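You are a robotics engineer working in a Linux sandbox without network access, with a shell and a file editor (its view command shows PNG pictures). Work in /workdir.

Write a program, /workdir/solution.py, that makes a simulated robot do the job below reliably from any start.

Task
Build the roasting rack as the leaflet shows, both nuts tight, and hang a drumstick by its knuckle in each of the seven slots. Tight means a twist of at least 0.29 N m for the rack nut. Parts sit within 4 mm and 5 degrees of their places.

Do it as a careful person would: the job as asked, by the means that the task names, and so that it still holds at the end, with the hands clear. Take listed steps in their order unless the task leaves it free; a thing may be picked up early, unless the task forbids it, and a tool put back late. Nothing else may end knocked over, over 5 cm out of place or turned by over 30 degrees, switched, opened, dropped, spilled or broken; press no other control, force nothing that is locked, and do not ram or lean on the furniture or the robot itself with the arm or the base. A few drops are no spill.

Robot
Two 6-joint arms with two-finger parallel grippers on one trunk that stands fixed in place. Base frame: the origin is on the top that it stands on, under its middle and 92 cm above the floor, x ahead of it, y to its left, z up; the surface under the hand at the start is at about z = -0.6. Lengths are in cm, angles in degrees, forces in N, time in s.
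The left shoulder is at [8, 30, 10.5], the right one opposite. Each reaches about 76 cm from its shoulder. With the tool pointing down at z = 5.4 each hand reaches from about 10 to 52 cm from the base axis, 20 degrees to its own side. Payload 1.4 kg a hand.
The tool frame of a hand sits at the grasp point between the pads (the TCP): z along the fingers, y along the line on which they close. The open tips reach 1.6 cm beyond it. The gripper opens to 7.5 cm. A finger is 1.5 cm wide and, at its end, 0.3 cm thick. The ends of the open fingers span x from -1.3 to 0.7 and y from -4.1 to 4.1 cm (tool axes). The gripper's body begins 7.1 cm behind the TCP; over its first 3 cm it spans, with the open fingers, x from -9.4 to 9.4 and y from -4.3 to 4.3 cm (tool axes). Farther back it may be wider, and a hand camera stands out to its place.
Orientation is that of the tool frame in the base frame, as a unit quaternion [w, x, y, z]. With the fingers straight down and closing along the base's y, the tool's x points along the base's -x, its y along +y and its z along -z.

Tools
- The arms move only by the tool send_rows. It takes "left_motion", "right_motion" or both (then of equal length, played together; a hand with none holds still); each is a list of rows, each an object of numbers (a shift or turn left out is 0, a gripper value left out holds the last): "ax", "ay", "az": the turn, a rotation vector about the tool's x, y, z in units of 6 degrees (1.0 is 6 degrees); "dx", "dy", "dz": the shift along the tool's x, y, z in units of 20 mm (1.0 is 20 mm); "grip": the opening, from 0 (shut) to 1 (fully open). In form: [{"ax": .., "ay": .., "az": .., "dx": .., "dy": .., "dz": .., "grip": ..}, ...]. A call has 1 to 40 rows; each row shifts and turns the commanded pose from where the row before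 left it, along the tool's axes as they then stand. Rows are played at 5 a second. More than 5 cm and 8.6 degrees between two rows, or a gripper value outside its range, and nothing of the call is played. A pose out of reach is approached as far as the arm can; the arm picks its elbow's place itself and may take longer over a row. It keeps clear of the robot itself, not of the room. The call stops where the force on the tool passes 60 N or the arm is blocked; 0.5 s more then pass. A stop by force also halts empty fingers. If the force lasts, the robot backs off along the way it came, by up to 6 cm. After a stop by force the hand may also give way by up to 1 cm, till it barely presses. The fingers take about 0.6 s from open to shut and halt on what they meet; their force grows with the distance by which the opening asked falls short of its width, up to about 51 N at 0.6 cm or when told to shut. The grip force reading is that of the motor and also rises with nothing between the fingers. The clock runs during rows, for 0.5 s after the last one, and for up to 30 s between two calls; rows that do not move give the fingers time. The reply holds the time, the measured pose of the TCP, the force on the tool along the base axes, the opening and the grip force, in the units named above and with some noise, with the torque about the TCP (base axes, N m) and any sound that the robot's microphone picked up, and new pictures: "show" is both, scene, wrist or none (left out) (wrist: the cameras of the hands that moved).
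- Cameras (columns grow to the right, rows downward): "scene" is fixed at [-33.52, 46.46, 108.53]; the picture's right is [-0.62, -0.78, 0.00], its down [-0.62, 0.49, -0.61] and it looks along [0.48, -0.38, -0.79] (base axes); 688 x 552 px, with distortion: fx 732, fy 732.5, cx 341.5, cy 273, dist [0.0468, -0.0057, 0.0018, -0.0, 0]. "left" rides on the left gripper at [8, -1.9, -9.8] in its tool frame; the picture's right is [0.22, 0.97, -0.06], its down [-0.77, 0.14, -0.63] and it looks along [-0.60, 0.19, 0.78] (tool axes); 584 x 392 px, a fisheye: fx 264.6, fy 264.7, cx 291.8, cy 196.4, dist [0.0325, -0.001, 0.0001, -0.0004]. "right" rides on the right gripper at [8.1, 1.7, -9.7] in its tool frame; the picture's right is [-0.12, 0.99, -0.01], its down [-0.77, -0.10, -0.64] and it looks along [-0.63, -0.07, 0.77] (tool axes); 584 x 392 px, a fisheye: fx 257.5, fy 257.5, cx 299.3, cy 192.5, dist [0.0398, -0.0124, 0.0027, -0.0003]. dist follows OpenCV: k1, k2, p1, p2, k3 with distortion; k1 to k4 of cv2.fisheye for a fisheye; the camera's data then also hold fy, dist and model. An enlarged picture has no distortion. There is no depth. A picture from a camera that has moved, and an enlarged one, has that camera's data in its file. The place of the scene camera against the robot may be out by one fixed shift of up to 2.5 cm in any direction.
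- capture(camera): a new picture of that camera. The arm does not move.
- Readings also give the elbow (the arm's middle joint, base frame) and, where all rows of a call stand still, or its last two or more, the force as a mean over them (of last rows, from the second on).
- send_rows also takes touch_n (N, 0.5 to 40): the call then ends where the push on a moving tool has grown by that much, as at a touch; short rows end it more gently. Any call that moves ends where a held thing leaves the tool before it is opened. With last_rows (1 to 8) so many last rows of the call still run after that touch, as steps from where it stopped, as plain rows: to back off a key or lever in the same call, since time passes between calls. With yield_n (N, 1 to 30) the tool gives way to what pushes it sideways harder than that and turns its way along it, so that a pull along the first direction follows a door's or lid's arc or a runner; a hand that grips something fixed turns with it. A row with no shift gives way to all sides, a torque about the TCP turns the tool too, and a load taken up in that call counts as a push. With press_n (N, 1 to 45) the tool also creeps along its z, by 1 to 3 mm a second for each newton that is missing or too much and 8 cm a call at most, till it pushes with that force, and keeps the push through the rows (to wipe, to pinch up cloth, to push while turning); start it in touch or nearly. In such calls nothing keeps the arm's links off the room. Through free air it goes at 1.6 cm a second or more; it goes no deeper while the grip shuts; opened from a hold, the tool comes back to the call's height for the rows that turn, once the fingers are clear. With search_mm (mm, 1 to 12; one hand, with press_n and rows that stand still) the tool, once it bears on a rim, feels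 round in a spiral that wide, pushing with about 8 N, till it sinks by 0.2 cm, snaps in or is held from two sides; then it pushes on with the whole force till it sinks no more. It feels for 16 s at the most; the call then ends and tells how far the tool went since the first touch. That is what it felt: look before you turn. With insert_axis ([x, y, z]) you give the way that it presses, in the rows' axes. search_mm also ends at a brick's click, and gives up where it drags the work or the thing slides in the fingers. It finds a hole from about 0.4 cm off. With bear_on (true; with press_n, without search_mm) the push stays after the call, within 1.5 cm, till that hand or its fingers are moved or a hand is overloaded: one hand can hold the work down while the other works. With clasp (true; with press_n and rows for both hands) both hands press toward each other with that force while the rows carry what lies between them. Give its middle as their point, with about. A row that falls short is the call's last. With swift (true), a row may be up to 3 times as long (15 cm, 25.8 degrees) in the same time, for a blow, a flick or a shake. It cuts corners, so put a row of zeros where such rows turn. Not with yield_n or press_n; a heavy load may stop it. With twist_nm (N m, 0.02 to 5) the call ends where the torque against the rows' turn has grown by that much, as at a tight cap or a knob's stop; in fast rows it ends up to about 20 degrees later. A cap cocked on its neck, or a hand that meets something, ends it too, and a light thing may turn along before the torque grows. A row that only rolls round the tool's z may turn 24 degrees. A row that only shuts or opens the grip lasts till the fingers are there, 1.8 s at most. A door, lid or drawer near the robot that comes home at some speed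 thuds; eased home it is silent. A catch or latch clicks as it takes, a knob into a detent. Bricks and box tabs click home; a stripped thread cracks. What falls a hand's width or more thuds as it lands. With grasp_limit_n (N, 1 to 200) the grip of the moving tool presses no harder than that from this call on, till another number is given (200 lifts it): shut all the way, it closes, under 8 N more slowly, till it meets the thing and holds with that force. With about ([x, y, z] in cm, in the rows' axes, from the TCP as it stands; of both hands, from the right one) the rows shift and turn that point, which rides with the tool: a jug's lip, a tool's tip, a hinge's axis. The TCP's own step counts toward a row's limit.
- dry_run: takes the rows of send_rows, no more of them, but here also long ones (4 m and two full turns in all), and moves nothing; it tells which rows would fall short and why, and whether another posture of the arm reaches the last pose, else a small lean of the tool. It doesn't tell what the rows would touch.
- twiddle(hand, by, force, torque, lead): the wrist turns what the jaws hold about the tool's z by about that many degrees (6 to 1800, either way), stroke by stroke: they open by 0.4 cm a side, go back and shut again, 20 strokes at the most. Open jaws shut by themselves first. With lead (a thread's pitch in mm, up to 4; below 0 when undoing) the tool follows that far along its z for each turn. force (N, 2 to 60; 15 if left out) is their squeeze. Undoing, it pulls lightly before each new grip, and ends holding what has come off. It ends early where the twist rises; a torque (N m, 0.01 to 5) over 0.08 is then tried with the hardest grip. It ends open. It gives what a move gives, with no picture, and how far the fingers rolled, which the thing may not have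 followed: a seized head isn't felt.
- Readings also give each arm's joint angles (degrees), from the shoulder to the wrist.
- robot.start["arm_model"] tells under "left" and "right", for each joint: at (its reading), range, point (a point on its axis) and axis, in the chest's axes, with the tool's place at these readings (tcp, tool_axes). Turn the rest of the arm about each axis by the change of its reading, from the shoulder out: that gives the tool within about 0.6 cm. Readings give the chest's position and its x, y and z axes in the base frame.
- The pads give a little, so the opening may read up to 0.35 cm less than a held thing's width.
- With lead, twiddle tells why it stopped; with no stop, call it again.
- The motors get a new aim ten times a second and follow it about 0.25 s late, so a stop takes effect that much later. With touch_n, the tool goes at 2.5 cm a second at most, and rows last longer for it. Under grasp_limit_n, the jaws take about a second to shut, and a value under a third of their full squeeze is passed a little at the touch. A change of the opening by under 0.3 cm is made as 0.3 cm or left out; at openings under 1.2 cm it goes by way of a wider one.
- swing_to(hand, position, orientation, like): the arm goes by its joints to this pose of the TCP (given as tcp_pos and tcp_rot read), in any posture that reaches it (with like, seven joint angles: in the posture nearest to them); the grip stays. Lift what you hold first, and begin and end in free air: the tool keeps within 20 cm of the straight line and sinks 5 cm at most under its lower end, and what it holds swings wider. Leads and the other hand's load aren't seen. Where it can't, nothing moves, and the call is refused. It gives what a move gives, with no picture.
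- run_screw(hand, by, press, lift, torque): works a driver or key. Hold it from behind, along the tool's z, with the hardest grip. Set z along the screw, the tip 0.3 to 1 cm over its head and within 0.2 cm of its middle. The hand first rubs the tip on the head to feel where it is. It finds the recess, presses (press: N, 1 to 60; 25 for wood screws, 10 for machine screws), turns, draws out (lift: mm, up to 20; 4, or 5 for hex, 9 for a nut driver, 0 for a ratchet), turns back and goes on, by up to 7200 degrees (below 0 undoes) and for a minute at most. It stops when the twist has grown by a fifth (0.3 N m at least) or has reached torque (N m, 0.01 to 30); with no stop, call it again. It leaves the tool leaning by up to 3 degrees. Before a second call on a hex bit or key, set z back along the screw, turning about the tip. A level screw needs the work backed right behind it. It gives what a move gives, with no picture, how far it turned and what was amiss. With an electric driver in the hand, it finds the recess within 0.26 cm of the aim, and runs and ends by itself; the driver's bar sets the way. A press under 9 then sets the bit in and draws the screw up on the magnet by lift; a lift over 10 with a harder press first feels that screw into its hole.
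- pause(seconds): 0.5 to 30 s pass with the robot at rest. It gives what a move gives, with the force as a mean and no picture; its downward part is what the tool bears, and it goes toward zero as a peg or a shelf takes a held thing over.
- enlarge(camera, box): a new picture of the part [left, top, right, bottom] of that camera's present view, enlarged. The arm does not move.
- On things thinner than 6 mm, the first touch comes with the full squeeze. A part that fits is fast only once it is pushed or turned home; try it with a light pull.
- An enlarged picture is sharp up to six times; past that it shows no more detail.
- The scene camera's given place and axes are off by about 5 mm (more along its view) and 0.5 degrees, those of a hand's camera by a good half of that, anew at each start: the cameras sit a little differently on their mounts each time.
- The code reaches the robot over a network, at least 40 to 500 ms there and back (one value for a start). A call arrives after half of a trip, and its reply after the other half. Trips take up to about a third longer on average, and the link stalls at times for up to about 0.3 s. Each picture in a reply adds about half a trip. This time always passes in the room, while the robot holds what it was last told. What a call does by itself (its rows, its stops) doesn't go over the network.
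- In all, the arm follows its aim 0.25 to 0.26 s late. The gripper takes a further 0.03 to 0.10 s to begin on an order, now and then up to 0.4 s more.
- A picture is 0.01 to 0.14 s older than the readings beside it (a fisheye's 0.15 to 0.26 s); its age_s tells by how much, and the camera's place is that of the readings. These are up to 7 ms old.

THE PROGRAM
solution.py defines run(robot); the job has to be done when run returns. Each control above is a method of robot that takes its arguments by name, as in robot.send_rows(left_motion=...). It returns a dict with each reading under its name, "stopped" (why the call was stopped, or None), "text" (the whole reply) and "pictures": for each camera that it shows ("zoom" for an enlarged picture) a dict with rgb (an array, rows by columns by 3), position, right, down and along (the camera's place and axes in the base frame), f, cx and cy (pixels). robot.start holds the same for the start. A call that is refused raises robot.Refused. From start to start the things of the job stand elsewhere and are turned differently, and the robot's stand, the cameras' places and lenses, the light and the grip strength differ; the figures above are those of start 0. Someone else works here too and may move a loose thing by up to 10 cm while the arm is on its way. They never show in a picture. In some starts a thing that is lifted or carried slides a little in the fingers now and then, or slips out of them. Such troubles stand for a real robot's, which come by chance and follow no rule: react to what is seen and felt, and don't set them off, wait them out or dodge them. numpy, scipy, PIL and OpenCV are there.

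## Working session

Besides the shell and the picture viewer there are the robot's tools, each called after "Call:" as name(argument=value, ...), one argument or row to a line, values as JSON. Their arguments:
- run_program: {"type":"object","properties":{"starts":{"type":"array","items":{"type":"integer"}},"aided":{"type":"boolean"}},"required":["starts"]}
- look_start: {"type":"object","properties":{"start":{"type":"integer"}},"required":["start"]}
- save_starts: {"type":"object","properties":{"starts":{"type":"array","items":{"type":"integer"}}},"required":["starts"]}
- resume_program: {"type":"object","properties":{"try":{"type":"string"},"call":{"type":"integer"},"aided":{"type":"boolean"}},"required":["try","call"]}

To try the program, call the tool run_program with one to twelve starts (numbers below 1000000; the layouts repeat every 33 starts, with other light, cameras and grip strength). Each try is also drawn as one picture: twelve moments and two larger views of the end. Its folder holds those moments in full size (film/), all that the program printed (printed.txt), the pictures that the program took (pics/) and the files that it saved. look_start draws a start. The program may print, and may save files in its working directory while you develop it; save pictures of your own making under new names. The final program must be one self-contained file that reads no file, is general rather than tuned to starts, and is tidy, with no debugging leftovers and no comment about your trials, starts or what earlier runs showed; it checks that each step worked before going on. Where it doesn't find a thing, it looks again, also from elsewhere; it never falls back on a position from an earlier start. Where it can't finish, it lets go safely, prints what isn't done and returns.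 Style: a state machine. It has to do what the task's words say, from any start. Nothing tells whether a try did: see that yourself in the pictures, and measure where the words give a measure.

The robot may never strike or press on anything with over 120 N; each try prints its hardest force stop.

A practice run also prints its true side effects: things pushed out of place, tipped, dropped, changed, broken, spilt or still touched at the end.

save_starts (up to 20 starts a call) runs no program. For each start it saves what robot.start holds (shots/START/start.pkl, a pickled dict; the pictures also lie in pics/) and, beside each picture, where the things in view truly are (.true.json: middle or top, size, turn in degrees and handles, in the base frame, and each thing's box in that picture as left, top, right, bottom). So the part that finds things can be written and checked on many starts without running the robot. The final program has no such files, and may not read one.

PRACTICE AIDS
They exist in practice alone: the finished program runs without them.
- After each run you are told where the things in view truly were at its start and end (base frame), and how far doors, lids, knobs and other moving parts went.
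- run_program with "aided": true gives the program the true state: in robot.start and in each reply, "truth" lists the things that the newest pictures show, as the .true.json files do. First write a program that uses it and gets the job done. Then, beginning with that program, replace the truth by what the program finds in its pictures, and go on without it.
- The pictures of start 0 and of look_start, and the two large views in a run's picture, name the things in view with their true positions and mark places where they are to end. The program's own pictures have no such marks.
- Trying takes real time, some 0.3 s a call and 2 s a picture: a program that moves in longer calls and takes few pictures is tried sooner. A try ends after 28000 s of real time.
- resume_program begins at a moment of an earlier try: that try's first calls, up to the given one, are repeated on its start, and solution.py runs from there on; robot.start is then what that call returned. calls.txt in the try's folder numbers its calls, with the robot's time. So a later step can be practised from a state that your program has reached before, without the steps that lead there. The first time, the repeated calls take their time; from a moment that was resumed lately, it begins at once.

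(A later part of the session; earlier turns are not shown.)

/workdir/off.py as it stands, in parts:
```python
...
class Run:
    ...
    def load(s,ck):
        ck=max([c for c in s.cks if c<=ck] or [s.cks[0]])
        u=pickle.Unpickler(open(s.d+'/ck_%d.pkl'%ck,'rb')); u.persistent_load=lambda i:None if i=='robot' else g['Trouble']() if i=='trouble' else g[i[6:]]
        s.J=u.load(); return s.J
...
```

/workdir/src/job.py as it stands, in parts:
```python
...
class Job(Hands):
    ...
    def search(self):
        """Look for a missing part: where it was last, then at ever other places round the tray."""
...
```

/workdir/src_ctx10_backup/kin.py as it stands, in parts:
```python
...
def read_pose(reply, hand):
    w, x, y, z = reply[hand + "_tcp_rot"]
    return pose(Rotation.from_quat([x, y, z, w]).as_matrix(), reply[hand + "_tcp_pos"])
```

Call:
run_program(
  starts=[100,101,102,103,104,105,106,123,128,130],
)

```text
start 100: the program ran to its end; ended at 1606 s after 1135 calls; force stops 0; side effects: none; picture: runs/037_start100/film.png
truly, at the start (base frame, cm): drip tray middle [22.8, -11.0, 0.7], turned -89.0 degrees; rack post middle [34.3, -5.2, 7.0], turned 111.0 degrees; rack post middle [37.2, -21.6, 7.0], turned 96.0 degrees; slotted rail middle [43.5, -11.1, 1.3], turned -89.0 degrees; chicken drumstick middle [19.9, 10.4, 1.6], turned -159.0 degrees; chicken drumstick middle [27.0, 11.2, 1.6], turned 168.0 degrees; chicken drumstick middle [35.1, 10.1, 1.6], turned -2.0 degrees; chicken drumstick middle [21.3, -37.0, 1.6], turned 4.0 degrees; chicken drumstick middle [28.2, -36.6, 1.6], turned 4.0 degrees; chicken drumstick middle [35.1, -36.1, 1.6], turned 4.0 degrees; chicken drumstick middle [42.0, -35.7, 1.6], turned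 4.0 degrees; rack nut middle [34.5, -8.9, 0.8], turned 44.0 degrees; rack nut middle [33.4, -19.9, 0.1], turned -100.0 degrees; kettle switch middle [31.3, 31.4, 3.1], turned to 0.0 degrees (shut 0.0, open 14.0); kettle middle [40.9, 34.2, 10.6], turned -88.0 degrees; long chicken board middle [31.6, -36.4, -0.4], turned -86.0 degrees
truly, at the end (base frame, cm): drip tray middle [22.9, -11.2, 0.7], turned -89.0 degrees; rack post middle [23.0, -22.5, 6.7], turned 88.0 degrees; rack post middle [22.7, 0.1, 6.7], turned 179.0 degrees; slotted rail middle [22.7, -11.2, 12.4], turned -89.0 degrees; chicken drumstick middle [24.4, -5.8, 8.3], turned 101.0 degrees; chicken drumstick middle [21.1, -3.1, 8.2], turned 42.0 degrees; chicken drumstick middle [24.4, -11.3, 8.3], turned -102.0 degrees; chicken drumstick middle [24.4, -16.7, 8.3], turned 92.0 degrees; chicken drumstick middle [21.1, -8.5, 8.2], turned 91.0 degrees; chicken drumstick middle [21.0, -13.9, 8.2], turned 114.0 degrees; chicken drumstick middle [21.0, -19.4, 8.2], turned 91.0 degrees; rack nut middle [23.0, -22.5, 13.4], turned 26.0 degrees; rack nut middle [22.7, 0.1, 13.4], turned -31.0 degrees; kettle lid middle [40.9, 37.0, 20.7], turned to -0.0 degrees (shut 0.0, open 82.0); kettle middle [40.9, 34.2, 10.6], turned -88.0 degrees; kettle switch middle [31.3, 31.4, 3.1], turned to 0.0 degrees (shut 0.0, open 14.0)
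truly, parts that move: kettle switch turns from 0 (shut) to 14 (open) degrees: 0 at the start, 0 to 0 on the way, 0 at the end; kettle lid turns from 0 (shut) to 82 (open) degrees: -0 at the start, -0 to -0 on the way, -0 at the end; front left burner knob turns from 0 (shut) to 180 (open) degrees: 0 at the start, 0 to 0 on the way, 0 at the end; top left unit drawer slides from 0 (shut) to 475 (open) mm: 0 at the start, 0 to 0 on the way, 0 at the end
hang_drumstick: the drumstick does not hang straight
Done: the rack is built and loaded.

start 101: the simulator could not run this start; take another

start 102: the program ran to its end; ended at 1882 s after 1033 calls; force stops 0; side effects: none; picture: runs/037_start102/film.png
truly, at the start (base frame, cm): drip tray middle [23.1, -5.4, 0.7], turned -96.0 degrees; rack post middle [36.2, 5.9, 8.1], turned 84.0 degrees; rack post middle [33.8, -18.9, 8.1], turned 84.0 degrees; slotted rail middle [43.1, -7.6, 1.4], turned 91.0 degrees; chicken drumstick middle [21.3, 18.6, 1.8], turned -13.0 degrees; chicken drumstick middle [30.4, 20.6, 1.8], turned 0.0 degrees; chicken drumstick middle [38.2, 18.5, 1.8], turned 164.0 degrees; chicken drumstick middle [17.4, -30.8, 1.7], turned -6.0 degrees; chicken drumstick middle [24.5, -31.5, 1.7], turned -6.0 degrees; chicken drumstick middle [31.7, -32.2, 1.7], turned -6.0 degrees; chicken drumstick middle [38.9, -33.0, 1.7], turned -6.0 degrees; rack nut middle [36.4, 0.8, 0.9], turned 61.0 degrees; rack nut middle [34.6, -10.8, 0.9], turned -106.0 degrees; long chicken board middle [31.2, -32.9, -0.5], turned -92.0 degrees; short chicken board middle [29.1, 19.1, -0.4], turned -96.0 degrees; kettle switch middle [37.2, 37.7, 2.9], turned to 0.0 degrees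 (shut 0.0, open 14.0)
truly, at the end (base frame, cm): drip tray middle [23.1, -5.4, 0.7], turned -96.0 degrees; rack post middle [24.3, 7.7, 7.7], turned -8.0 degrees; slotted rail middle [23.0, -5.3, 14.3], turned -96.0 degrees; chicken drumstick middle [25.7, 0.8, 9.5], turned 79.0 degrees; chicken drumstick middle [25.3, -5.6, 9.5], turned 79.0 degrees; chicken drumstick middle [22.0, 4.2, 9.5], turned -110.0 degrees; chicken drumstick middle [24.2, -11.7, 9.5], turned 115.0 degrees; chicken drumstick middle [21.2, -2.0, 9.5], turned 159.0 degrees; chicken drumstick middle [20.5, -8.2, 9.5], turned 124.0 degrees; chicken drumstick middle [19.9, -14.5, 9.5], turned 140.0 degrees; rack nut middle [24.3, 7.7, 15.4], turned -63.0 degrees; rack nut middle [21.8, -18.4, 15.4], turned 21.0 degrees; kettle lid middle [47.4, 42.0, 20.6], turned to -0.0 degrees (shut 0.0, open 82.0); kettle switch middle [37.2, 37.7, 2.9], turned to 0.0 degrees (shut 0.0, open 14.0); kettle middle [47.1, 39.2, 10.5], turned -96.0 degrees; long chicken board middle [31.0, -32.9, -0.5], turned -92.0 degrees
truly, parts that move: kettle switch turns from 0 (shut) to 14 (open) degrees: 0 at the start, 0 to 0 on the way, 0 at the end; kettle lid turns from 0 (shut) to 82 (open) degrees: -0 at the start, -0 to -0 on the way, -0 at the end; front left burner knob turns from 0 (shut) to 180 (open) degrees: 0 at the start, 0 to 0 on the way, 0 at the end
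straighten_rack: the rail is not where it was
hang_drumstick: a pose is out of reach
hang_drumstick: a pose is out of reach
hang_drumstick: the drumstick has moved
Done: the rack is built and loaded.

start 103: the program ran to its end; ended at 2287 s after 1184 calls; force stops 0; side effects: drumstick was dropped, not set down; picture: runs/037_start103/film.png
truly, at the start (base frame, cm): drip tray middle [24.7, -3.7, 0.8], turned -96.0 degrees; rack post middle [38.2, 8.1, 7.4], turned 88.0 degrees; rack post middle [37.6, -14.5, 7.4], turned -90.0 degrees; slotted rail middle [45.7, -3.1, 1.4], turned 78.0 degrees; chicken drumstick middle [26.7, 23.7, 1.8], turned -10.0 degrees; chicken drumstick middle [34.4, 22.1, 1.8], turned -2.0 degrees; chicken drumstick middle [43.1, 19.6, 1.8], turned -1.0 degrees; chicken drumstick middle [22.4, -27.2, 1.7], turned -179.0 degrees; chicken drumstick middle [28.6, -28.6, 1.7], turned 10.0 degrees; chicken drumstick middle [35.3, -29.5, 1.7], turned 14.0 degrees; chicken drumstick middle [45.0, -28.6, 1.7], turned 175.0 degrees; rack nut middle [40.1, 3.4, 0.9], turned 6.0 degrees; rack nut middle [38.7, -8.9, 0.9], turned -128.0 degrees; kettle switch middle [42.2, 39.2, 3.1], turned to 0.0 degrees (shut 0.0, open 14.0); long chicken board middle [33.0, -28.5, -0.3], turned -90.0 degrees; short chicken board middle [34.1, 21.0, -0.3], turned -97.0 degrees
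truly, at the end (base frame, cm): drip tray middle [27.8, -4.1, 0.8], turned -100.0 degrees; rack post middle [30.2, 7.6, 7.1], turned -12.0 degrees; rack post middle [25.9, -15.6, 7.7], turned -102.0 degrees; slotted rail middle [28.2, -3.8, 13.4], turned -101.0 degrees; chicken drumstick middle [26.4, -0.6, 9.0], turned 64.0 degrees; chicken drumstick middle [30.9, 1.5, 8.8], turned 94.0 degrees; chicken drumstick middle [28.0, 4.9, 8.8], turned 64.0 degrees; chicken drumstick middle [28.8, -9.7, 9.1], turned 94.0 degrees; chicken drumstick middle [24.8, -11.9, 9.3], turned 81.0 degrees; chicken drumstick middle [26.6, -12.4, 1.3], turned 88.0 degrees; chicken drumstick middle [25.7, -6.3, 9.2], turned 104.0 degrees; rack nut middle [30.4, 7.8, 14.1], turned -53.0 degrees; rack nut middle [26.2, -15.4, 14.7], turned 75.0 degrees; kettle lid middle [52.5, 43.1, 20.8], turned to -0.0 degrees (shut 0.0, open 82.0); front left burner knob middle [19.1, -49.2, 0.1], turned to 0.0 degrees (shut 0.0, open 180.0); kettle switch middle [42.2, 39.2, 3.1], turned to 0.0 degrees (shut 0.0, open 14.0)
truly, parts that move: kettle switch turns from 0 (shut) to 14 (open) degrees: 0 at the start, 0 to 0 on the way, 0 at the end; kettle lid turns from 0 (shut) to 82 (open) degrees: -0 at the start, -0 to -0 on the way, -0 at the end; front left burner knob turns from 0 (shut) to 180 (open) degrees: 0 at the start, 0 to 0 on the way, 0 at the end; top left unit drawer slides from 0 (shut) to 475 (open) mm: 0 at the start, 0 to 0 on the way, 0 at the end; back left burner knob turns from 0 (shut) to 180 (open) degrees: 0 at the start, 0 to 0 on the way, 0 at the end
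stand_post: the post is not where it was
fit_nut: stopped in row 6 (left hand): the held thing left the tool; the commanded pose is now the measured one
hang_drumstick: stopped in row 39 (right hand): the held thing left the tool; the commanded pose is now the measured one
hang_drumstick: the drumstick is not where it was
hang_drumstick: the drumstick is not where it was
Not done: 1 of 7 drumstick(s)

start 104: the program ran to its end; ended at 1508 s after 950 calls; force stops 0; side effects: none; picture: runs/037_start104/film.png
truly, at the start (base frame, cm): drip tray middle [23.4, -0.7, 0.9], turned -84.0 degrees; rack post middle [34.3, 15.0, 7.5], turned 90.0 degrees; rack post middle [36.6, -7.1, 7.5], turned 87.0 degrees; slotted rail middle [42.3, 4.2, 1.5], turned 97.0 degrees; chicken drumstick middle [20.7, 26.2, 1.8], turned -174.0 degrees; chicken drumstick middle [28.3, 27.0, 1.8], turned -174.0 degrees; chicken drumstick middle [35.8, 27.8, 1.8], turned -174.0 degrees; chicken drumstick middle [19.8, -27.0, 1.9], turned 168.0 degrees; chicken drumstick middle [29.1, -23.6, 1.9], turned 19.0 degrees; chicken drumstick middle [35.8, -25.1, 1.9], turned -164.0 degrees; chicken drumstick middle [42.7, -24.5, 1.9], turned -139.0 degrees; rack nut middle [36.2, 7.9, 1.1], turned -62.0 degrees; rack nut middle [33.6, -1.9, 1.1], turned -139.0 degrees; long chicken board middle [31.6, -24.4, -0.1], turned -83.0 degrees; short chicken board middle [28.3, 27.1, -0.2], turned -84.0 degrees; kettle switch middle [31.4, 46.4, 3.3], turned to 0.0 degrees (shut 0.0, open 14.0)
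truly, at the end (base frame, cm): drip tray middle [23.5, -0.8, 0.9], turned -84.0 degrees; rack post middle [22.3, 10.8, 7.1], turned 4.0 degrees; slotted rail middle [23.5, -0.8, 13.0], turned -84.0 degrees; chicken drumstick middle [25.2, -0.6, 8.7], turned 50.0 degrees; chicken drumstick middle [20.6, 7.3, 8.7], turned 23.0 degrees; chicken drumstick middle [24.7, 5.1, 8.7], turned 94.0 degrees; chicken drumstick middle [25.9, -6.2, 8.7], turned 111.0 degrees; chicken drumstick middle [21.8, -3.7, 8.7], turned 83.0 degrees; chicken drumstick middle [21.1, 1.8, 8.7], turned 129.0 degrees; chicken drumstick middle [22.5, -9.3, 8.7], turned 85.0 degrees; rack nut middle [24.7, -12.4, 14.0], turned -123.0 degrees; rack nut middle [22.2, 10.8, 14.0], turned -131.0 degrees; kettle lid middle [40.7, 52.2, 20.9], turned to -0.0 degrees (shut 0.0, open 82.0); kettle switch middle [31.4, 46.4, 3.3], turned to 0.0 degrees (shut 0.0, open 14.0); front left burner knob middle [26.3, -44.9, 0.2], turned to 0.0 degrees (shut 0.0, open 180.0); kettle middle [40.8, 49.4, 10.9], turned -86.0 degrees
truly, parts that move: kettle switch turns from 0 (shut) to 14 (open) degrees: 0 at the start, 0 to 0 on the way, 0 at the end; kettle lid turns from 0 (shut) to 82 (open) degrees: -0 at the start, -0 to -0 on the way, -0 at the end; front left burner knob turns from 0 (shut) to 180 (open) degrees: 0 at the start, 0 to 0 on the way, 0 at the end; back left burner knob turns from 0 (shut) to 180 (open) degrees: 0 at the start, 0 to 0 on the way, 0 at the end
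Done: the rack is built and loaded.

start 105: the program ran to its end; ended at 1653 s after 1136 calls; force stops 0; side effects: none; picture: runs/037_start105/film.png
truly, at the start (base frame, cm): drip tray middle [23.8, -8.2, 1.3], turned -79.0 degrees; rack post middle [44.4, 4.1, 7.8], turned 86.0 degrees; rack post middle [37.4, -16.0, 7.8], turned 76.0 degrees; slotted rail middle [47.7, -6.9, 2.0], turned 71.0 degrees; chicken drumstick middle [21.5, 16.0, 2.3], turned 10.0 degrees; chicken drumstick middle [29.4, 16.3, 2.3], turned 6.0 degrees; chicken drumstick middle [36.5, 19.4, 2.3], turned 159.0 degrees; chicken drumstick middle [26.1, -39.9, 2.3], turned -164.0 degrees; chicken drumstick middle [33.2, -36.1, 2.3], turned 26.0 degrees; chicken drumstick middle [39.4, -34.7, 2.3], turned -168.0 degrees; chicken drumstick middle [46.6, -30.0, 2.3], turned 50.0 degrees; rack nut middle [39.6, -4.5, 1.5], turned -15.0 degrees; rack nut middle [37.3, -11.6, 1.5], turned 56.0 degrees; long chicken board middle [37.3, -35.5, 0.3], turned -67.0 degrees; short chicken board middle [28.8, 16.3, 0.3], turned -77.0 degrees; kettle switch middle [32.3, 36.2, 3.7], turned to 0.0 degrees (shut 0.0, open 14.0)
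truly, at the end (base frame, cm): drip tray middle [23.8, -8.2, 1.3], turned -79.0 degrees; rack post middle [21.6, 3.2, 7.4], turned 9.0 degrees; rack post middle [26.1, -19.5, 7.4], turned 100.0 degrees; slotted rail middle [23.9, -8.2, 13.3], turned -79.0 degrees; chicken drumstick middle [24.6, -2.4, 9.1], turned 97.0 degrees; chicken drumstick middle [26.8, -13.2, 9.1], turned -88.0 degrees; chicken drumstick middle [25.3, -7.7, 9.1], turned 95.0 degrees; chicken drumstick middle [24.4, -16.5, 9.1], turned 103.0 degrees; chicken drumstick middle [21.6, -5.8, 9.0], turned 146.0 degrees; chicken drumstick middle [22.7, -11.2, 9.1], turned 93.0 degrees; chicken drumstick middle [21.0, 0.1, 9.1], turned 156.0 degrees; rack nut middle [26.1, -19.5, 14.3], turned 117.0 degrees; rack nut middle [21.6, 3.2, 14.3], turned -100.0 degrees; kettle lid middle [41.4, 42.5, 21.4], turned to -0.0 degrees (shut 0.0, open 82.0); kettle switch middle [32.3, 36.2, 3.7], turned to 0.0 degrees (shut 0.0, open 14.0); kettle middle [41.7, 39.7, 11.3], turned -84.0 degrees
truly, parts that move: kettle switch turns from 0 (shut) to 14 (open) degrees: 0 at the start, 0 to 0 on the way, 0 at the end; kettle lid turns from 0 (shut) to 82 (open) degrees: -0 at the start, -0 to -0 on the way, -0 at the end; front left burner knob turns from 0 (shut) to 180 (open) degrees: 0 at the start, 0 to 0 on the way, 0 at the end; top left unit drawer slides from 0 (shut) to 475 (open) mm: 0 at the start, 0 to 0 on the way, 0 at the end
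Done: the rack is built and loaded.

start 106: the program ran to its end; ended at 1465 s after 846 calls; force stops 0; side effects: drumstick is still touched; picture: runs/037_start106/film.png
truly, at the start (base frame, cm): drip tray middle [21.5, -11.8, 1.2], turned -90.0 degrees; rack post middle [33.7, 0.8, 8.5], turned -91.0 degrees; rack post middle [33.9, -23.7, 8.5], turned 0.0 degrees; slotted rail middle [42.5, -11.7, 1.9], turned 79.0 degrees; chicken drumstick middle [18.6, 13.2, 2.2], turned -175.0 degrees; chicken drumstick middle [25.8, 13.8, 2.2], turned -175.0 degrees; chicken drumstick middle [33.1, 14.4, 2.2], turned -175.0 degrees; chicken drumstick middle [19.3, -37.6, 2.2], turned 0.0 degrees; chicken drumstick middle [26.1, -37.6, 2.2], turned 0.0 degrees; chicken drumstick middle [32.9, -37.6, 2.2], turned 0.0 degrees; chicken drumstick middle [39.7, -37.6, 2.2], turned 0.0 degrees; rack nut middle [33.5, -3.3, 1.4], turned 50.0 degrees; rack nut middle [35.2, -16.3, 1.4], turned 75.0 degrees; long chicken board middle [29.5, -37.7, 0.0], turned -90.0 degrees; kettle middle [38.6, 35.6, 11.0], turned -88.0 degrees; kettle lid middle [38.5, 38.4, 21.1], turned to -0.0 degrees (shut 0.0, open 82.0)
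truly, at the end (base frame, cm): drip tray middle [21.4, -11.9, 1.2], turned -90.0 degrees; rack post middle [21.4, 1.0, 8.1], turned -92.0 degrees; rack post middle [21.4, -24.9, 8.1], turned -2.0 degrees; slotted rail middle [21.4, -12.0, 14.6], turned -90.0 degrees; chicken drumstick middle [18.6, 13.2, 2.2], turned -175.0 degrees; chicken drumstick middle [25.8, 13.8, 2.2], turned -175.0 degrees; chicken drumstick middle [33.1, 14.4, 2.2], turned -175.0 degrees; chicken drumstick middle [4.0, -7.2, 3.5], turned -93.0 degrees; chicken drumstick middle [26.1, -37.6, 2.2], turned 0.0 degrees; chicken drumstick middle [19.3, -8.9, 9.9], turned 149.0 degrees; chicken drumstick middle [18.9, -15.0, 9.9], turned 116.0 degrees; rack nut middle [21.4, -25.0, 15.7], turned -162.0 degrees; rack nut middle [21.4, 1.0, 15.7], turned -162.0 degrees; kettle lid middle [38.5, 38.4, 21.1], turned to -0.0 degrees (shut 0.0, open 82.0); kettle middle [38.6, 35.6, 11.0], turned -88.0 degrees; kettle switch middle [29.0, 32.8, 3.4], turned to 0.0 degrees (shut 0.0, open 14.0)
truly, parts that move: kettle lid turns from 0 (shut) to 82 (open) degrees: -0 at the start, -0 to -0 on the way, -0 at the end; kettle switch turns from 0 (shut) to 14 (open) degrees: 0 at the start, 0 to 0 on the way, 0 at the end; front left burner knob turns from 0 (shut) to 180 (open) degrees: 0 at the start, 0 to 0 on the way, 0 at the end
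hang_drumstick: stopped in row 39 (right hand): the held thing left the tool; the commanded pose is now the measured one
Not done: 5 of 7 drumstick(s)

start 123: the program ran to its end; ended at 1930 s after 1135 calls; force stops 0; side effects: none; picture: runs/037_start123/film.png
truly, at the start (base frame, cm): drip tray middle [28.2, -21.2, 0.5], turned -80.0 degrees; rack post middle [39.0, -7.2, 7.3], turned 102.0 degrees; rack post middle [45.7, -28.5, 7.3], turned 110.0 degrees; slotted rail middle [48.6, -17.1, 1.2], turned 105.0 degrees; chicken drumstick middle [22.7, 1.3, 1.5], turned 16.0 degrees; chicken drumstick middle [30.6, 3.8, 1.5], turned 19.0 degrees; chicken drumstick middle [37.2, 3.7, 1.5], turned 22.0 degrees; chicken drumstick middle [29.5, -44.8, 1.6], turned -170.0 degrees; chicken drumstick middle [37.6, -44.1, 1.6], turned -149.0 degrees; chicken drumstick middle [47.1, -43.3, 1.6], turned -171.0 degrees; chicken drumstick middle [53.8, -39.9, 1.6], turned 5.0 degrees; rack nut middle [40.1, -11.1, 0.7], turned 107.0 degrees; rack nut middle [42.9, -21.1, 0.7], turned -155.0 degrees; rack parts board middle [45.8, -17.4, 0.4], turned -78.0 degrees; long chicken board middle [42.3, -43.3, -0.5], turned -81.0 degrees; kettle lid middle [40.0, 31.2, 20.5], turned to -0.0 degrees (shut 0.0, open 82.0)
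truly, at the end (base frame, cm): drip tray middle [28.0, -21.2, 0.5], turned -81.0 degrees; rack post middle [29.9, -33.0, 6.9], turned 98.0 degrees; slotted rail middle [27.9, -21.2, 13.0], turned -81.0 degrees; chicken drumstick middle [24.8, -13.0, 8.6], turned 84.0 degrees; chicken drumstick middle [26.7, -24.3, 8.6], turned -66.0 degrees; chicken drumstick middle [25.7, -18.6, 8.6], turned 99.0 degrees; chicken drumstick middle [29.6, -20.9, 8.6], turned 71.0 degrees; chicken drumstick middle [31.1, -26.5, 8.6], turned -96.0 degrees; chicken drumstick middle [27.7, -29.9, 8.6], turned 98.0 degrees; chicken drumstick middle [28.7, -15.3, 8.6], turned 84.0 degrees; rack nut middle [26.1, -9.4, 14.0], turned 62.0 degrees; rack nut middle [29.9, -33.0, 14.0], turned 107.0 degrees; kettle lid middle [40.0, 31.2, 20.5], turned to -0.0 degrees (shut 0.0, open 82.0); kettle middle [40.5, 28.4, 10.4], turned -80.0 degrees; kettle switch middle [31.4, 24.4, 2.9], turned to 0.0 degrees (shut 0.0, open 14.0); kettle base middle [39.9, 31.5, 0.2], turned -80.0 degrees
truly, parts that move: kettle lid turns from 0 (shut) to 82 (open) degrees: -0 at the start, -0 to -0 on the way, -0 at the end; kettle switch turns from 0 (shut) to 14 (open) degrees: 0 at the start, 0 to 0 on the way, 0 at the end; top left unit drawer slides from 0 (shut) to 475 (open) mm: 0 at the start, 0 to 0 on the way, 0 at the end; front left burner knob turns from 0 (shut) to 180 (open) degrees: 0 at the start, 0 to 0 on the way, 0 at the end
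reseat_drumstick: stopped in row 2 (right hand): the held thing left the tool; the commanded pose is now the measured one
Not done: 1 of 7 drumstick(s)

start 128: the program ran to its end; ended at 1594 s after 1039 calls; force stops 0; side effects: none; picture: runs/037_start128/film.png
truly, at the start (base frame, cm): drip tray middle [26.5, -7.2, 0.6], turned -82.0 degrees; rack post middle [38.3, 7.7, 7.0], turned 86.0 degrees; rack post middle [39.2, -9.8, 7.0], turned 96.0 degrees; slotted rail middle [46.4, -0.9, 1.3], turned -92.0 degrees; chicken drumstick middle [19.1, 15.1, 1.6], turned -155.0 degrees; chicken drumstick middle [25.9, 17.2, 1.6], turned 12.0 degrees; chicken drumstick middle [30.7, 18.7, 1.6], turned -156.0 degrees; chicken drumstick middle [28.3, -31.3, 1.6], turned 37.0 degrees; chicken drumstick middle [37.4, -30.1, 1.6], turned -1.0 degrees; chicken drumstick middle [42.5, -30.7, 1.6], turned 168.0 degrees; chicken drumstick middle [51.8, -24.4, 1.6], turned 25.0 degrees; rack nut middle [39.3, 3.1, 0.8], turned 32.0 degrees; rack nut middle [38.9, -5.1, 0.8], turned -134.0 degrees; long chicken board middle [40.4, -28.5, -0.4], turned -84.0 degrees; short chicken board middle [24.8, 18.9, -0.4], turned -77.0 degrees; kettle switch middle [27.8, 39.6, 3.0], turned to 0.0 degrees (shut 0.0, open 14.0)
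truly, at the end (base frame, cm): drip tray middle [26.5, -7.2, 0.6], turned -82.0 degrees; rack post middle [24.9, 4.1, 6.7], turned 6.0 degrees; rack post middle [28.0, -18.6, 6.7], turned 96.0 degrees; slotted rail middle [26.4, -7.2, 12.5], turned -83.0 degrees; chicken drumstick middle [27.5, -1.6, 8.3], turned -110.0 degrees; chicken drumstick middle [28.3, -6.9, 8.3], turned 112.0 degrees; chicken drumstick middle [23.7, 0.7, 8.3], turned -94.0 degrees; chicken drumstick middle [25.7, -15.6, 8.2], turned 112.0 degrees; chicken drumstick middle [24.3, -4.7, 8.3], turned 87.0 degrees; chicken drumstick middle [25.3, -10.1, 8.3], turned 88.0 degrees; chicken drumstick middle [28.8, -12.4, 8.3], turned 84.0 degrees; rack nut middle [28.0, -18.6, 13.4], turned -141.0 degrees; rack nut middle [24.9, 4.1, 13.4], turned 110.0 degrees; kettle lid middle [36.1, 46.8, 20.7], turned to -0.0 degrees (shut 0.0, open 82.0); kettle middle [36.7, 44.1, 10.6], turned -77.0 degrees; kettle switch middle [27.8, 39.6, 3.0], turned to 0.0 degrees (shut 0.0, open 14.0)
truly, parts that move: kettle switch turns from 0 (shut) to 14 (open) degrees: 0 at the start, 0 to 0 on the way, 0 at the end; front left burner knob turns from 0 (shut) to 180 (open) degrees: 0 at the start, 0 to 0 on the way, 0 at the end; kettle lid turns from 0 (shut) to 82 (open) degrees: -0 at the start, -0 to -0 on the way, -0 at the end; back left burner knob turns from 0 (shut) to 180 (open) degrees: 0 at the start, 0 to 0 on the way, 0 at the end
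hang_drumstick: the rail is not where it was
hang_drumstick: the drumstick is not where it was
hang_drumstick: the right arm fell short
Done: the rack is built and loaded.

start 130: the program ran to its end; ended at 1388 s after 958 calls; force stops 0; side effects: none; picture: runs/037_start130/film.png
truly, at the start (base frame, cm): drip tray middle [27.2, -12.2, 1.0], turned -79.0 degrees; rack post middle [36.6, -3.6, 7.7], turned 107.0 degrees; rack post middle [43.0, -25.2, 7.7], turned 107.0 degrees; slotted rail middle [47.3, -11.9, 1.7], turned -75.0 degrees; chicken drumstick middle [21.0, 10.2, 1.9], turned -171.0 degrees; chicken drumstick middle [27.9, 11.3, 1.9], turned -171.0 degrees; chicken drumstick middle [34.8, 12.3, 1.9], turned -171.0 degrees; chicken drumstick middle [26.3, -39.5, 2.0], turned -1.0 degrees; chicken drumstick middle [32.6, -38.0, 2.0], turned 170.0 degrees; chicken drumstick middle [39.2, -37.3, 2.0], turned 180.0 degrees; chicken drumstick middle [47.7, -39.4, 2.0], turned -16.0 degrees; rack nut middle [39.4, -7.7, 1.2], turned -172.0 degrees; rack nut middle [41.3, -19.2, 1.2], turned -111.0 degrees; kettle switch middle [31.0, 29.9, 3.4], turned to 0.0 degrees (shut 0.0, open 14.0); kettle middle [40.2, 33.6, 10.9], turned -82.0 degrees; kettle lid middle [39.9, 36.4, 21.0], turned to -0.0 degrees (shut 0.0, open 82.0)
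truly, at the end (base frame, cm): drip tray middle [27.1, -12.2, 1.0], turned -80.0 degrees; rack post middle [29.2, -23.9, 7.3], turned 99.0 degrees; rack post middle [24.9, -0.5, 7.3], turned 98.0 degrees; slotted rail middle [26.9, -12.3, 13.3], turned -80.0 degrees; chicken drumstick middle [24.6, -9.8, 8.9], turned 115.0 degrees; chicken drumstick middle [27.8, -6.9, 9.0], turned -111.0 degrees; chicken drumstick middle [29.5, -17.5, 9.0], turned 115.0 degrees; chicken drumstick middle [23.7, -4.2, 8.9], turned 86.0 degrees; chicken drumstick middle [28.7, -12.1, 9.0], turned -65.0 degrees; chicken drumstick middle [25.5, -15.3, 8.9], turned 115.0 degrees; chicken drumstick middle [26.4, -21.2, 8.9], turned 115.0 degrees; rack nut middle [24.8, -0.5, 14.3], turned 175.0 degrees; rack nut middle [29.1, -23.9, 14.3], turned -19.0 degrees; kettle lid middle [39.9, 36.4, 21.0], turned to -0.0 degrees (shut 0.0, open 82.0); kettle middle [40.2, 33.6, 10.9], turned -82.0 degrees; kettle switch middle [31.0, 29.9, 3.4], turned to 0.0 degrees (shut 0.0, open 14.0)
truly, parts that move: kettle switch turns from 0 (shut) to 14 (open) degrees: 0 at the start, 0 to 0 on the way, 0 at the end; kettle lid turns from 0 (shut) to 82 (open) degrees: -0 at the start, -0 to -0 on the way, -0 at the end; front left burner knob turns from 0 (shut) to 180 (open) degrees: 0 at the start, 0 to 0 on the way, 0 at the end; top left unit drawer slides from 0 (shut) to 475 (open) mm: 0 at the start, 0 to 0 on the way, 0 at the end
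Done: the rack is built and loaded.
```

```bash
cd /workdir; for r in 103 106; do grep -a -B9 -A3 "row 39" runs/037_start$r/out.txt | grep -a -v "cand\| time " | sed -e 's/  */ /g' | cut -c1-150; done; cat jq.py
```

```text
[907] fit114 drumstick [ 37.19 -33.6 2.04] d [-0.01 0.04 0.01] [-0.04 -0.01 0.24] sup 0.82 0.48 72 L
[912] miss [-0.15 -0. -0.07] [ 0.7 -0.1 -0.2] sag [ 0.18 0.01 -0.35 0.04 -0.12 -0.06]
[913] open 0.10 2.30
[918] fit115 drumstick [ 35.93 -29.06 12.69] d [-0.1 -0. -0.15] [ 0.03 -0.2 0. ] sup 0.68 0.40 145 LL
[918] upright -2.92 slant -3.27 tilt -0.02 way 0.11 20 0.51 5.60 [ 0. -0.03 1.65]
[921] fit116 drumstick [ 38.23 -34.1 15.67] d [-0.1 0. -0.11] [-0. -0.26 -0. ] sup 0.70 0.40 142 LL
[921] upright 4.57 slant -18.27 tilt 0.01 way 0.11 20 0.51 6.10 [ 0.08 -0.04 1.64]
[924] fit117 drumstick [ 40.4 -35.08 17.05] d [-0.12 -0.01 -0.07] [ 0.05 -0.39 -0. ] sup 0.83 0.51 127 LL
[924] upright 27.27 slant -9.99 tilt 0.05 way -14.89 30 0.50 4.80 [ 0.14 -0.01 1.49]
[925] SOUND 0.0, 1.0, 0.0], [0.0, 0.0, 1.0]] | heard: thud | stopped in row 39 (right hand): the held thing left the
[927] TROUBLE hang_drumstick stopped in row 39 (right hand): the held thing left the tool; the commanded pose is now the measured one
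[927] STATE recover
[929] STATE choose
[929] STATE search
[756] fetch knuckle [ 17.49 -43.24 2.15] right 0.86 z [-0. 0. -1.]
[760] fit99 drumstick [ 17.47 -43.18 2.16] d [ 0.01 0.06 -0. ] [-0.04 -0.01 -0.23] sup 0.72 0.46 76 L
[763] miss [0.03 0.06 0.02] [-0.1 0. -0.4] sag [ 0.02 -0.43 -0.12 -0.14 -0.14 0.16]
[768] open 0.06 2.50
[773] fit100 drumstick [ 17.68 -38.07 14.35] d [-0.01 0. -0.01] [-0.01 -0.04 -0. ] sup 0.73 0.38 132 LL
[773] upright 2.62 slant 2.03 tilt 0.08 way 27.29 20 0.29 3.10 [-0.23 -0. 0.65]
[776] fit101 drumstick [ 17.07 -43.68 16.71] d [-0.03 0.01 -0.02] [-0.05 -0.16 -0. ] sup 0.72 0.41 122 LL
[776] upright 13.88 slant -6.76 tilt 0.01 way 27.29 15 -0.13 3.40 [-0.28 -0.05 0.71]
[777] SOUND 0.0, 1.0, 0.0], [0.0, 0.0, 1.0]] | heard: thud | stopped in row 39 (right hand): the held thing left the
[779] TROUBLE hang_drumstick stopped in row 39 (right hand): the held thing left the tool; the commanded pose is now the measured one
[779] STATE recover
[781] STATE choose
[781] STATE search
# jq.py run from to : commanded vs read joint angles per call
import sys,pickle
exec(open('/workdir/src/kin.py').read())
np.set_printoptions(precision=2,suppress=True,linewidth=220)
def table(run):
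    L=pickle.load(open(f'/workdir/runs/{run}/log.pkl','rb')); C={h:read_pose(L[0][2],h) for h in SIDE}; out=[]
    for i,(n,k,r) in enumerate(L):
        if n=='swing_to': C[k['hand']]=read_pose({k['hand']+'_tcp_pos':k['position'],k['hand']+'_tcp_rot':k['orientation']},k['hand'])
        if n=='send_rows':
            h='left' if 'left_motion' in k else 'right'; rows=k[h+'_motion']
            for w in rows: C[h]=C[h]@pose(turn(np.array([w['ax'],w['ay'],w['az']])*6),np.array([w['dx'],w['dy'],w['dz']])*2)
            out.append((i,h,len(rows),inverse(h,C[h]),inverse(h,read_pose(r,h)),r,rows[0].get('grip')))
    return out
if __name__=='__main__':
    for i,h,n,c,q,r,g in table(sys.argv[1]):
        if int(sys.argv[2])<=i<=int(sys.argv[3]):
            f=lambda v,d=1:' '.join('%.*f'%(d,x) for x in v)
            print(i,h[0],n,'q',f(q),'| c-q',f(c-q),'| p',f(r[h+'_tcp_pos']),'| F',f(r[h+'_wrist_force'],0),'tz %.2f'%r[h+'_ft_torque'][2],'op %.2f'%r[h+'_opening'],'' if g is None else 'G%.1f'%(g*7.5),r['stopped'] or '')
```

```bash
cd /workdir && cat > left.py <<'E'
# all 'held thing left' events
import sys,pickle,glob,re
exec(open('/workdir/src/kin.py').read())
np.set_printoptions(precision=1,suppress=True,linewidth=220)
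for d in sorted(sum((glob.glob('runs/'+a) for a in sys.argv[1:]),[])):
    try: L=pickle.load(open(d+'/log.pkl','rb'))
    except Exception: continue
    n40=0
    for i,(n,k,r) in enumerate(L):
        if n=='send_rows' and r['stopped'] and 'left the tool' in r['stopped']:
            h='left' if 'left_motion' in k else 'right'; p=[x[2] for x in L[:i] if h+'_opening' in x[2]][-1]
            print(d[5:],i,h[0],re.search(r'row \d+',r['stopped'])[0],'of',len(k[h+'_motion']),'lim',k['grasp_limit_n'],'op',p[h+'_opening'],r[h+'_opening'],'F',p[h+'_finger_force'],'from',np.array(p[h+'_tcp_pos']),'at',np.array(r[h+'_tcp_pos']),'y up %.2f'%read_pose(r,h)[2,1],'z up %.2f'%read_pose(r,h)[2,2],'dt %.1f'%(r['clock']-p['clock']),'thud'*('thud' in r['text']))
E
python left.py '02[3-9]_*' '03*'; python jq.py 037_start106 774 780 | cut -c1-150;  python jq.py 037_start103 922 927 | cut -c1-150
```

```text
023_start2 803 l row 25 of 25 lim 6 op 2.22 0.0 F 4.8 from [28.5 10.8 15.8] at [ 11.6 -24.9  18.5] y up 0.06 z up -0.65 dt 7.9 
023_start2 837 l row 14 of 40 lim 6 op 2.17 0.0 F 6.6 from [ 15.6 -22.4  19.8] at [26.2 -0.9 42.7] y up 0.03 z up -0.50 dt 5.0 thud
024_start56 736 l row 4 of 15 lim 2 op 3.12 2.7 F 3.6 from [17.9 24.1  2.8] at [18.2 23.6  4.6] y up -0.23 z up -0.97 dt 1.2 
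024_start56 739 l row 5 of 9 lim 2 op 2.7 0.0 F 3.7 from [18.2 23.7  4.6] at [18.5 22.8 10.9] y up -0.24 z up -0.97 dt 2.8 
024_start65 868 r row 7 of 16 lim 5 op 2.32 1.6 F 2.8 from [28.5 -8.4 15.2] at [28.5 -8.4 10.2] y up 0.20 z up -0.96 dt 1.8 
025_start56 158 r row 1 of 3 lim 2 op 2.44 2.44 F 5.1 from [ 31.2 -30.7   2.1] at [ 31.2 -30.7   2.1] y up -0.02 z up -1.00 dt 0.6 
025_start56 218 l row 1 of 3 lim 6 op 2.48 2.46 F 4.9 from [32.5 31.6  2.6] at [32.5 31.6  2.6] y up 0.05 z up -1.00 dt 0.5 
025_start56 256 l row 1 of 3 lim 2 op 2.46 2.46 F 5.3 from [32.5 32.6  2.6] at [32.5 32.6  2.6] y up 0.06 z up -1.00 dt 0.6 
025_start56 313 l row 1 of 3 lim 6 op 2.44 2.44 F 5.1 from [25.1 30.6  2.8] at [25.1 30.6  2.8] y up -0.07 z up -1.00 dt 0.6 
025_start56 416 l row 1 of 3 lim 2 op 2.44 2.44 F 4.7 from [24.9 31.5  2.7] at [24.9 31.5  2.7] y up -0.06 z up -1.00 dt 0.6 
025_start56 452 l row 1 of 3 lim 2 op 2.44 2.44 F 5.2 from [24.6 32.8  2.4] at [24.6 32.8  2.4] y up -0.05 z up -1.00 dt 0.6 
025_start56 494 l row 1 of 3 lim 2 op 2.46 2.46 F 5.2 from [24.3 34.   1.9] at [24.3 34.   1.9] y up -0.06 z up -1.00 dt 0.5 
025_start56 552 l row 1 of 1 lim 6 op 3.08 2.46 F 0.0 from [32.2 33.2  2.6] at [32.2 33.2  2.6] y up 0.05 z up -0.99 dt 1.3 
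025_start56 586 l row 1 of 1 lim 2 op 3.04 2.44 F 0.1 from [32.  35.   2.6] at [32.  35.   2.6] y up 0.06 z up -0.99 dt 1.2 
025_start56 641 l row 1 of 3 lim 6 op 2.42 2.4 F 10.0 from [24.4 35.   1.8] at [24.4 35.   1.8] y up -0.06 z up -0.99 dt 0.4 
025_start56 696 l row 1 of 1 lim 6 op 3.04 2.48 F 0.0 from [24.2 36.1  2.1] at [24.2 36.1  2.1] y up -0.07 z up -0.93 dt 1.2 
025_start56 750 l row 1 of 1 lim 6 op 3.0 2.44 F 0.1 from [24.1 37.2  1.8] at [24.1 37.2  1.8] y up -0.06 z up -0.87 dt 1.3 
025_start56 784 l row 1 of 3 lim 2 op 2.44 2.44 F 6.7 from [31.7 35.9  2.4] at [31.7 35.9  2.4] y up 0.05 z up -0.94 dt 0.5 
025_start56 813 l row 1 of 1 lim 2 op 3.68 3.16 F 0.0 from [31.5 36.8  2.8] at [31.6 36.8  2.7] y up 0.05 z up -0.86 dt 1.2 
025_start56 817 l row 12 of 19 lim 2 op 3.16 3.16 F 3.9 from [31.6 36.8  6.5] at [31.1 33.5 17.1] y up 0.30 z up -0.95 dt 3.4 
025_start58 103 l row 1 of 1 lim 2 op 2.85 2.05 F 0.0 from [35.3 23.5  2.1] at [35.3 23.5  2.1] y up -0.04 z up -1.00 dt 1.4 
025_start65 116 l row 1 of 1 lim 6 op 3.0 2.2 F 0.0 from [ 27.8 -11.7   2.8] at [ 27.8 -11.7   2.8] y up -0.02 z up -0.99 dt 1.3 
025_start65 153 l row 1 of 1 lim 2 op 3.04 2.39 F 0.0 from [ 28.  -11.8   2.9] at [ 28.  -11.8   2.9] y up -0.01 z up -0.99 dt 1.3 
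026_start42 831 r row 15 of 15 lim 2 op 2.42 0.0 F 2.2 from [17.3 14.5  2.7] at [17.7  9.8 15.9] y up 0.05 z up -0.98 dt 5.3 
026_start42 896 r row 15 of 15 lim 2 op 2.42 1.1 F 2.2 from [ 22.2 -44.3   1.9] at [ 21.4 -39.8  15.3] y up -0.03 z up -0.99 dt 3.9 thud
026_start42 916 r row 15 of 15 lim 2 op 2.42 1.38 F 2.5 from [ 43.5 -41.2   2. ] at [ 42.7 -36.7  15.2] y up -0.03 z up -0.99 dt 4.0 
026_start42 980 l row 15 of 15 lim 2 op 2.42 0.0 F 2.7 from [23.8 16.8  1.6] at [24.2 12.4 14.8] y up -0.05 z up -0.77 dt 4.8 
026_start48 872 r row 15 of 15 lim 2 op 2.45 0.61 F 2.5 from [22.3 11.6  2.9] at [21.7  6.8 16. ] y up 0.05 z up -0.99 dt 4.6 
026_start48 895 r row 15 of 15 lim 2 op 2.45 1.39 F 2.9 from [ 29.3 -48.1   2.1] at [ 29.8 -43.3  14.9] y up -0.06 z up -0.99 dt 3.7 thud
026_start48 988 r row 15 of 15 lim 2 op 2.45 0.0 F 2.6 from [29.3 10.9  2.4] at [28.7  6.3 15.9] y up 0.04 z up -0.95 dt 4.6 thud
026_start48 1019 r row 6 of 6 lim 2 op 2.41 0.61 F 0.9 from [ 15.7 -41.8  15.7] at [ 14.2 -45.5  19.7] y up -0.06 z up -0.92 dt 4.1 
026_start65 805 r row 15 of 15 lim 2 op 2.43 2.17 F 2.5 from [ 33.4 -62.7   1.9] at [ 33.3 -58.1  14.3] y up -0.04 z up -0.99 dt 4.0 
030_start51 149 l row 1 of 33 lim 200 op 4.33 0.0 F 0.0 from [44.2 -7.5  7.2] at [44.4 -7.7  7.7] y up -0.11 z up -0.82 dt 0.7 
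030_start51 200 r row 7 of 40 lim 200 op 4.27 0.0 F 58.4 from [21.1 -2.6  6.2] at [20.9 -4.5  8.6] y up 0.22 z up -0.86 dt 2.4 
030_start51 711 l row 6 of 14 lim 12 op 2.57 0.0 F 16.2 from [15.7  2.5 16.9] at [15.2  4.9 16.7] y up -0.06 z up -0.93 dt 2.9 
030_start59 141 r row 6 of 7 lim 200 op 3.96 0.0 F 53.2 from [ 43.4 -19.4   2. ] at [ 43.5 -19.4   4.8] y up 0.02 z up -0.88 dt 1.6 
031_start74 1018 l row 6 of 7 lim 2 op 2.3 1.57 F 1.6 from [25.9 15.8 10.2] at [26.  15.8 13.4] y up 0.00 z up -1.00 dt 1.7 
031_start75 852 r row 5 of 7 lim 2 op 2.39 1.67 F 1.8 from [18.2  8.8 11.3] at [18.2  8.6 14.6] y up 0.05 z up -0.98 dt 1.5 
031_start75 1012 r row 6 of 11 lim 2 op 2.28 1.31 F 3.1 from [24.4  1.8  2.3] at [24.3  3.1  7. ] y up 0.34 z up -0.85 dt 1.7 
031_start81 919 r row 7 of 7 lim 2 op 2.41 0.0 F 2.3 from [ 37.2 -43.2  11.2] at [ 37.1 -43.2  15.7] y up -0.05 z up -0.99 dt 3.4 
031_start89 845 l row 7 of 7 lim 2 op 2.48 1.73 F 2.0 from [15.6 18.1 12. ] at [15.5 18.  15.9] y up -0.06 z up -0.93 dt 1.8 
033_start83 41 r row 1 of 1 lim 3 op 2.04 1.97 F 2.9 from [15.7 -4.6 15.6] at [15.7 -4.6 16. ] y up 0.10 z up -0.99 dt 2.8 
033_start83 94 r row 2 of 2 lim 3 op 1.64 0.8 F 2.1 from [ 18.7 -21.9  15.9] at [ 19.  -21.7  16.2] y up 0.01 z up -0.93 dt 2.6 
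035_start83 970 r row 2 of 2 lim 3.5 op 1.93 0.86 F 4.4 from [ 15.3 -10.1  16.2] at [ 14.8 -10.2  16.4] y up 0.13 z up -0.69 dt 3.3 
035_start84 989 r row 1 of 1 lim 3.5 op 3.1 0.74 F 0.1 from [ 17.1 -14.9  16.2] at [ 16.9 -15.1  16.4] y up -0.01 z up -0.89 dt 2.3 
035_start86 1018 r row 1 of 1 lim 3.5 op 3.17 0.03 F 0.1 from [ 27.  -14.   16.8] at [ 27.1 -14.1  17. ] y up 0.16 z up -0.96 dt 2.6 
035_start95 880 l row 1 of 1 lim 3.5 op 1.76 0.0 F 3.9 from [27.5 -0.5 14.9] at [27.4 -0.5 15.2] y up 0.16 z up -0.91 dt 2.6 
035_start97 879 r row 1 of 1 lim 3.5 op 3.1 0.07 F 0.0 from [ 27.6 -11.3  16.7] at [ 27.7 -11.5  16.8] y up 0.17 z up -0.87 dt 2.4 
035_start98 689 r row 7 of 7 lim 25 op 2.59 0.0 F 22.9 from [ 34.5 -33.4   2. ] at [ 34.5 -33.5   6. ] y up -0.07 z up -0.97 dt 2.5 
035_start99 455 l row 7 of 7 lim 25 op 2.42 0.35 F 22.7 from [35.3  6.3  2.3] at [35.3  6.4  6.7] y up 0.01 z up -0.96 dt 2.6 
036_start83 159 r row 6 of 7 lim 2 op 2.23 1.49 F 1.5 from [29.2 14.5 11.7] at [29.2 14.3 15.2] y up -0.06 z up -0.81 dt 1.7 
037_start103 493 l row 6 of 17 lim 25 op 2.44 0.07 F 26.1 from [40.3  3.9  5.8] at [37.2  6.3 11.4] y up -0.02 z up -0.97 dt 2.3 
037_start103 925 r row 39 of 39 lim 4.5 op 2.18 0.55 F 4.8 from [ 39.7 -34.6  18.2] at [ 19.6 -10.8  16.8] y up 0.05 z up -0.89 dt 11.4 thud
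037_start106 777 r row 39 of 40 lim 4.5 op 2.4 0.0 F 3.4 from [ 19.  -44.3  18.4] at [ 11.  -14.4  34.1] y up 0.70 z up -0.65 dt 12.0 thud
037_start123 1065 r row 2 of 2 lim 2 op 2.25 0.0 F 1.8 from [ 30.7 -26.7  15.2] at [ 30.5 -26.9  15.9] y up 0.00 z up -0.98 dt 1.9 
774 r 7 q -44.5 -25.5 110.6 76.7 -14.5 -47.4 | c-q -0.2 -0.9 -1.1 -0.4 -0.4 0.8 | p 19.0 -44.3 18.4 | F -0 0 -2 tz -0.01 op 2.40  
777 r 40 q 34.5 -37.6 88.0 86.2 26.5 -41.4 | c-q 2.2 -0.1 4.7 -0.2 -4.7 3.7 | p 11.0 -14.4 34.1 | F 2 -1 2 tz 0.08 op 0.00  stopped in row 39 (right h
780 r 4 q 34.5 -37.5 87.9 86.3 26.5 -41.4 | c-q -0.0 -0.1 0.1 -0.1 -0.1 0.0 | p 11.0 -14.4 34.1 | F 1 0 -1 tz 0.04 op 0.00  
922 r 6 q 3.1 8.9 83.9 78.1 -36.3 -74.4 | c-q 0.5 0.3 -0.7 -0.2 -1.1 -0.0 | p 39.7 -34.6 18.2 | F -2 -0 -2 tz -0.04 op 2.18  
925 r 39 q 63.3 -13.0 106.0 79.1 -26.3 -78.4 | c-q -0.4 0.2 0.3 -0.3 -0.2 0.2 | p 19.6 -10.8 16.8 | F 0 -0 1 tz 0.04 op 0.55  stopped in row 39 (right
```

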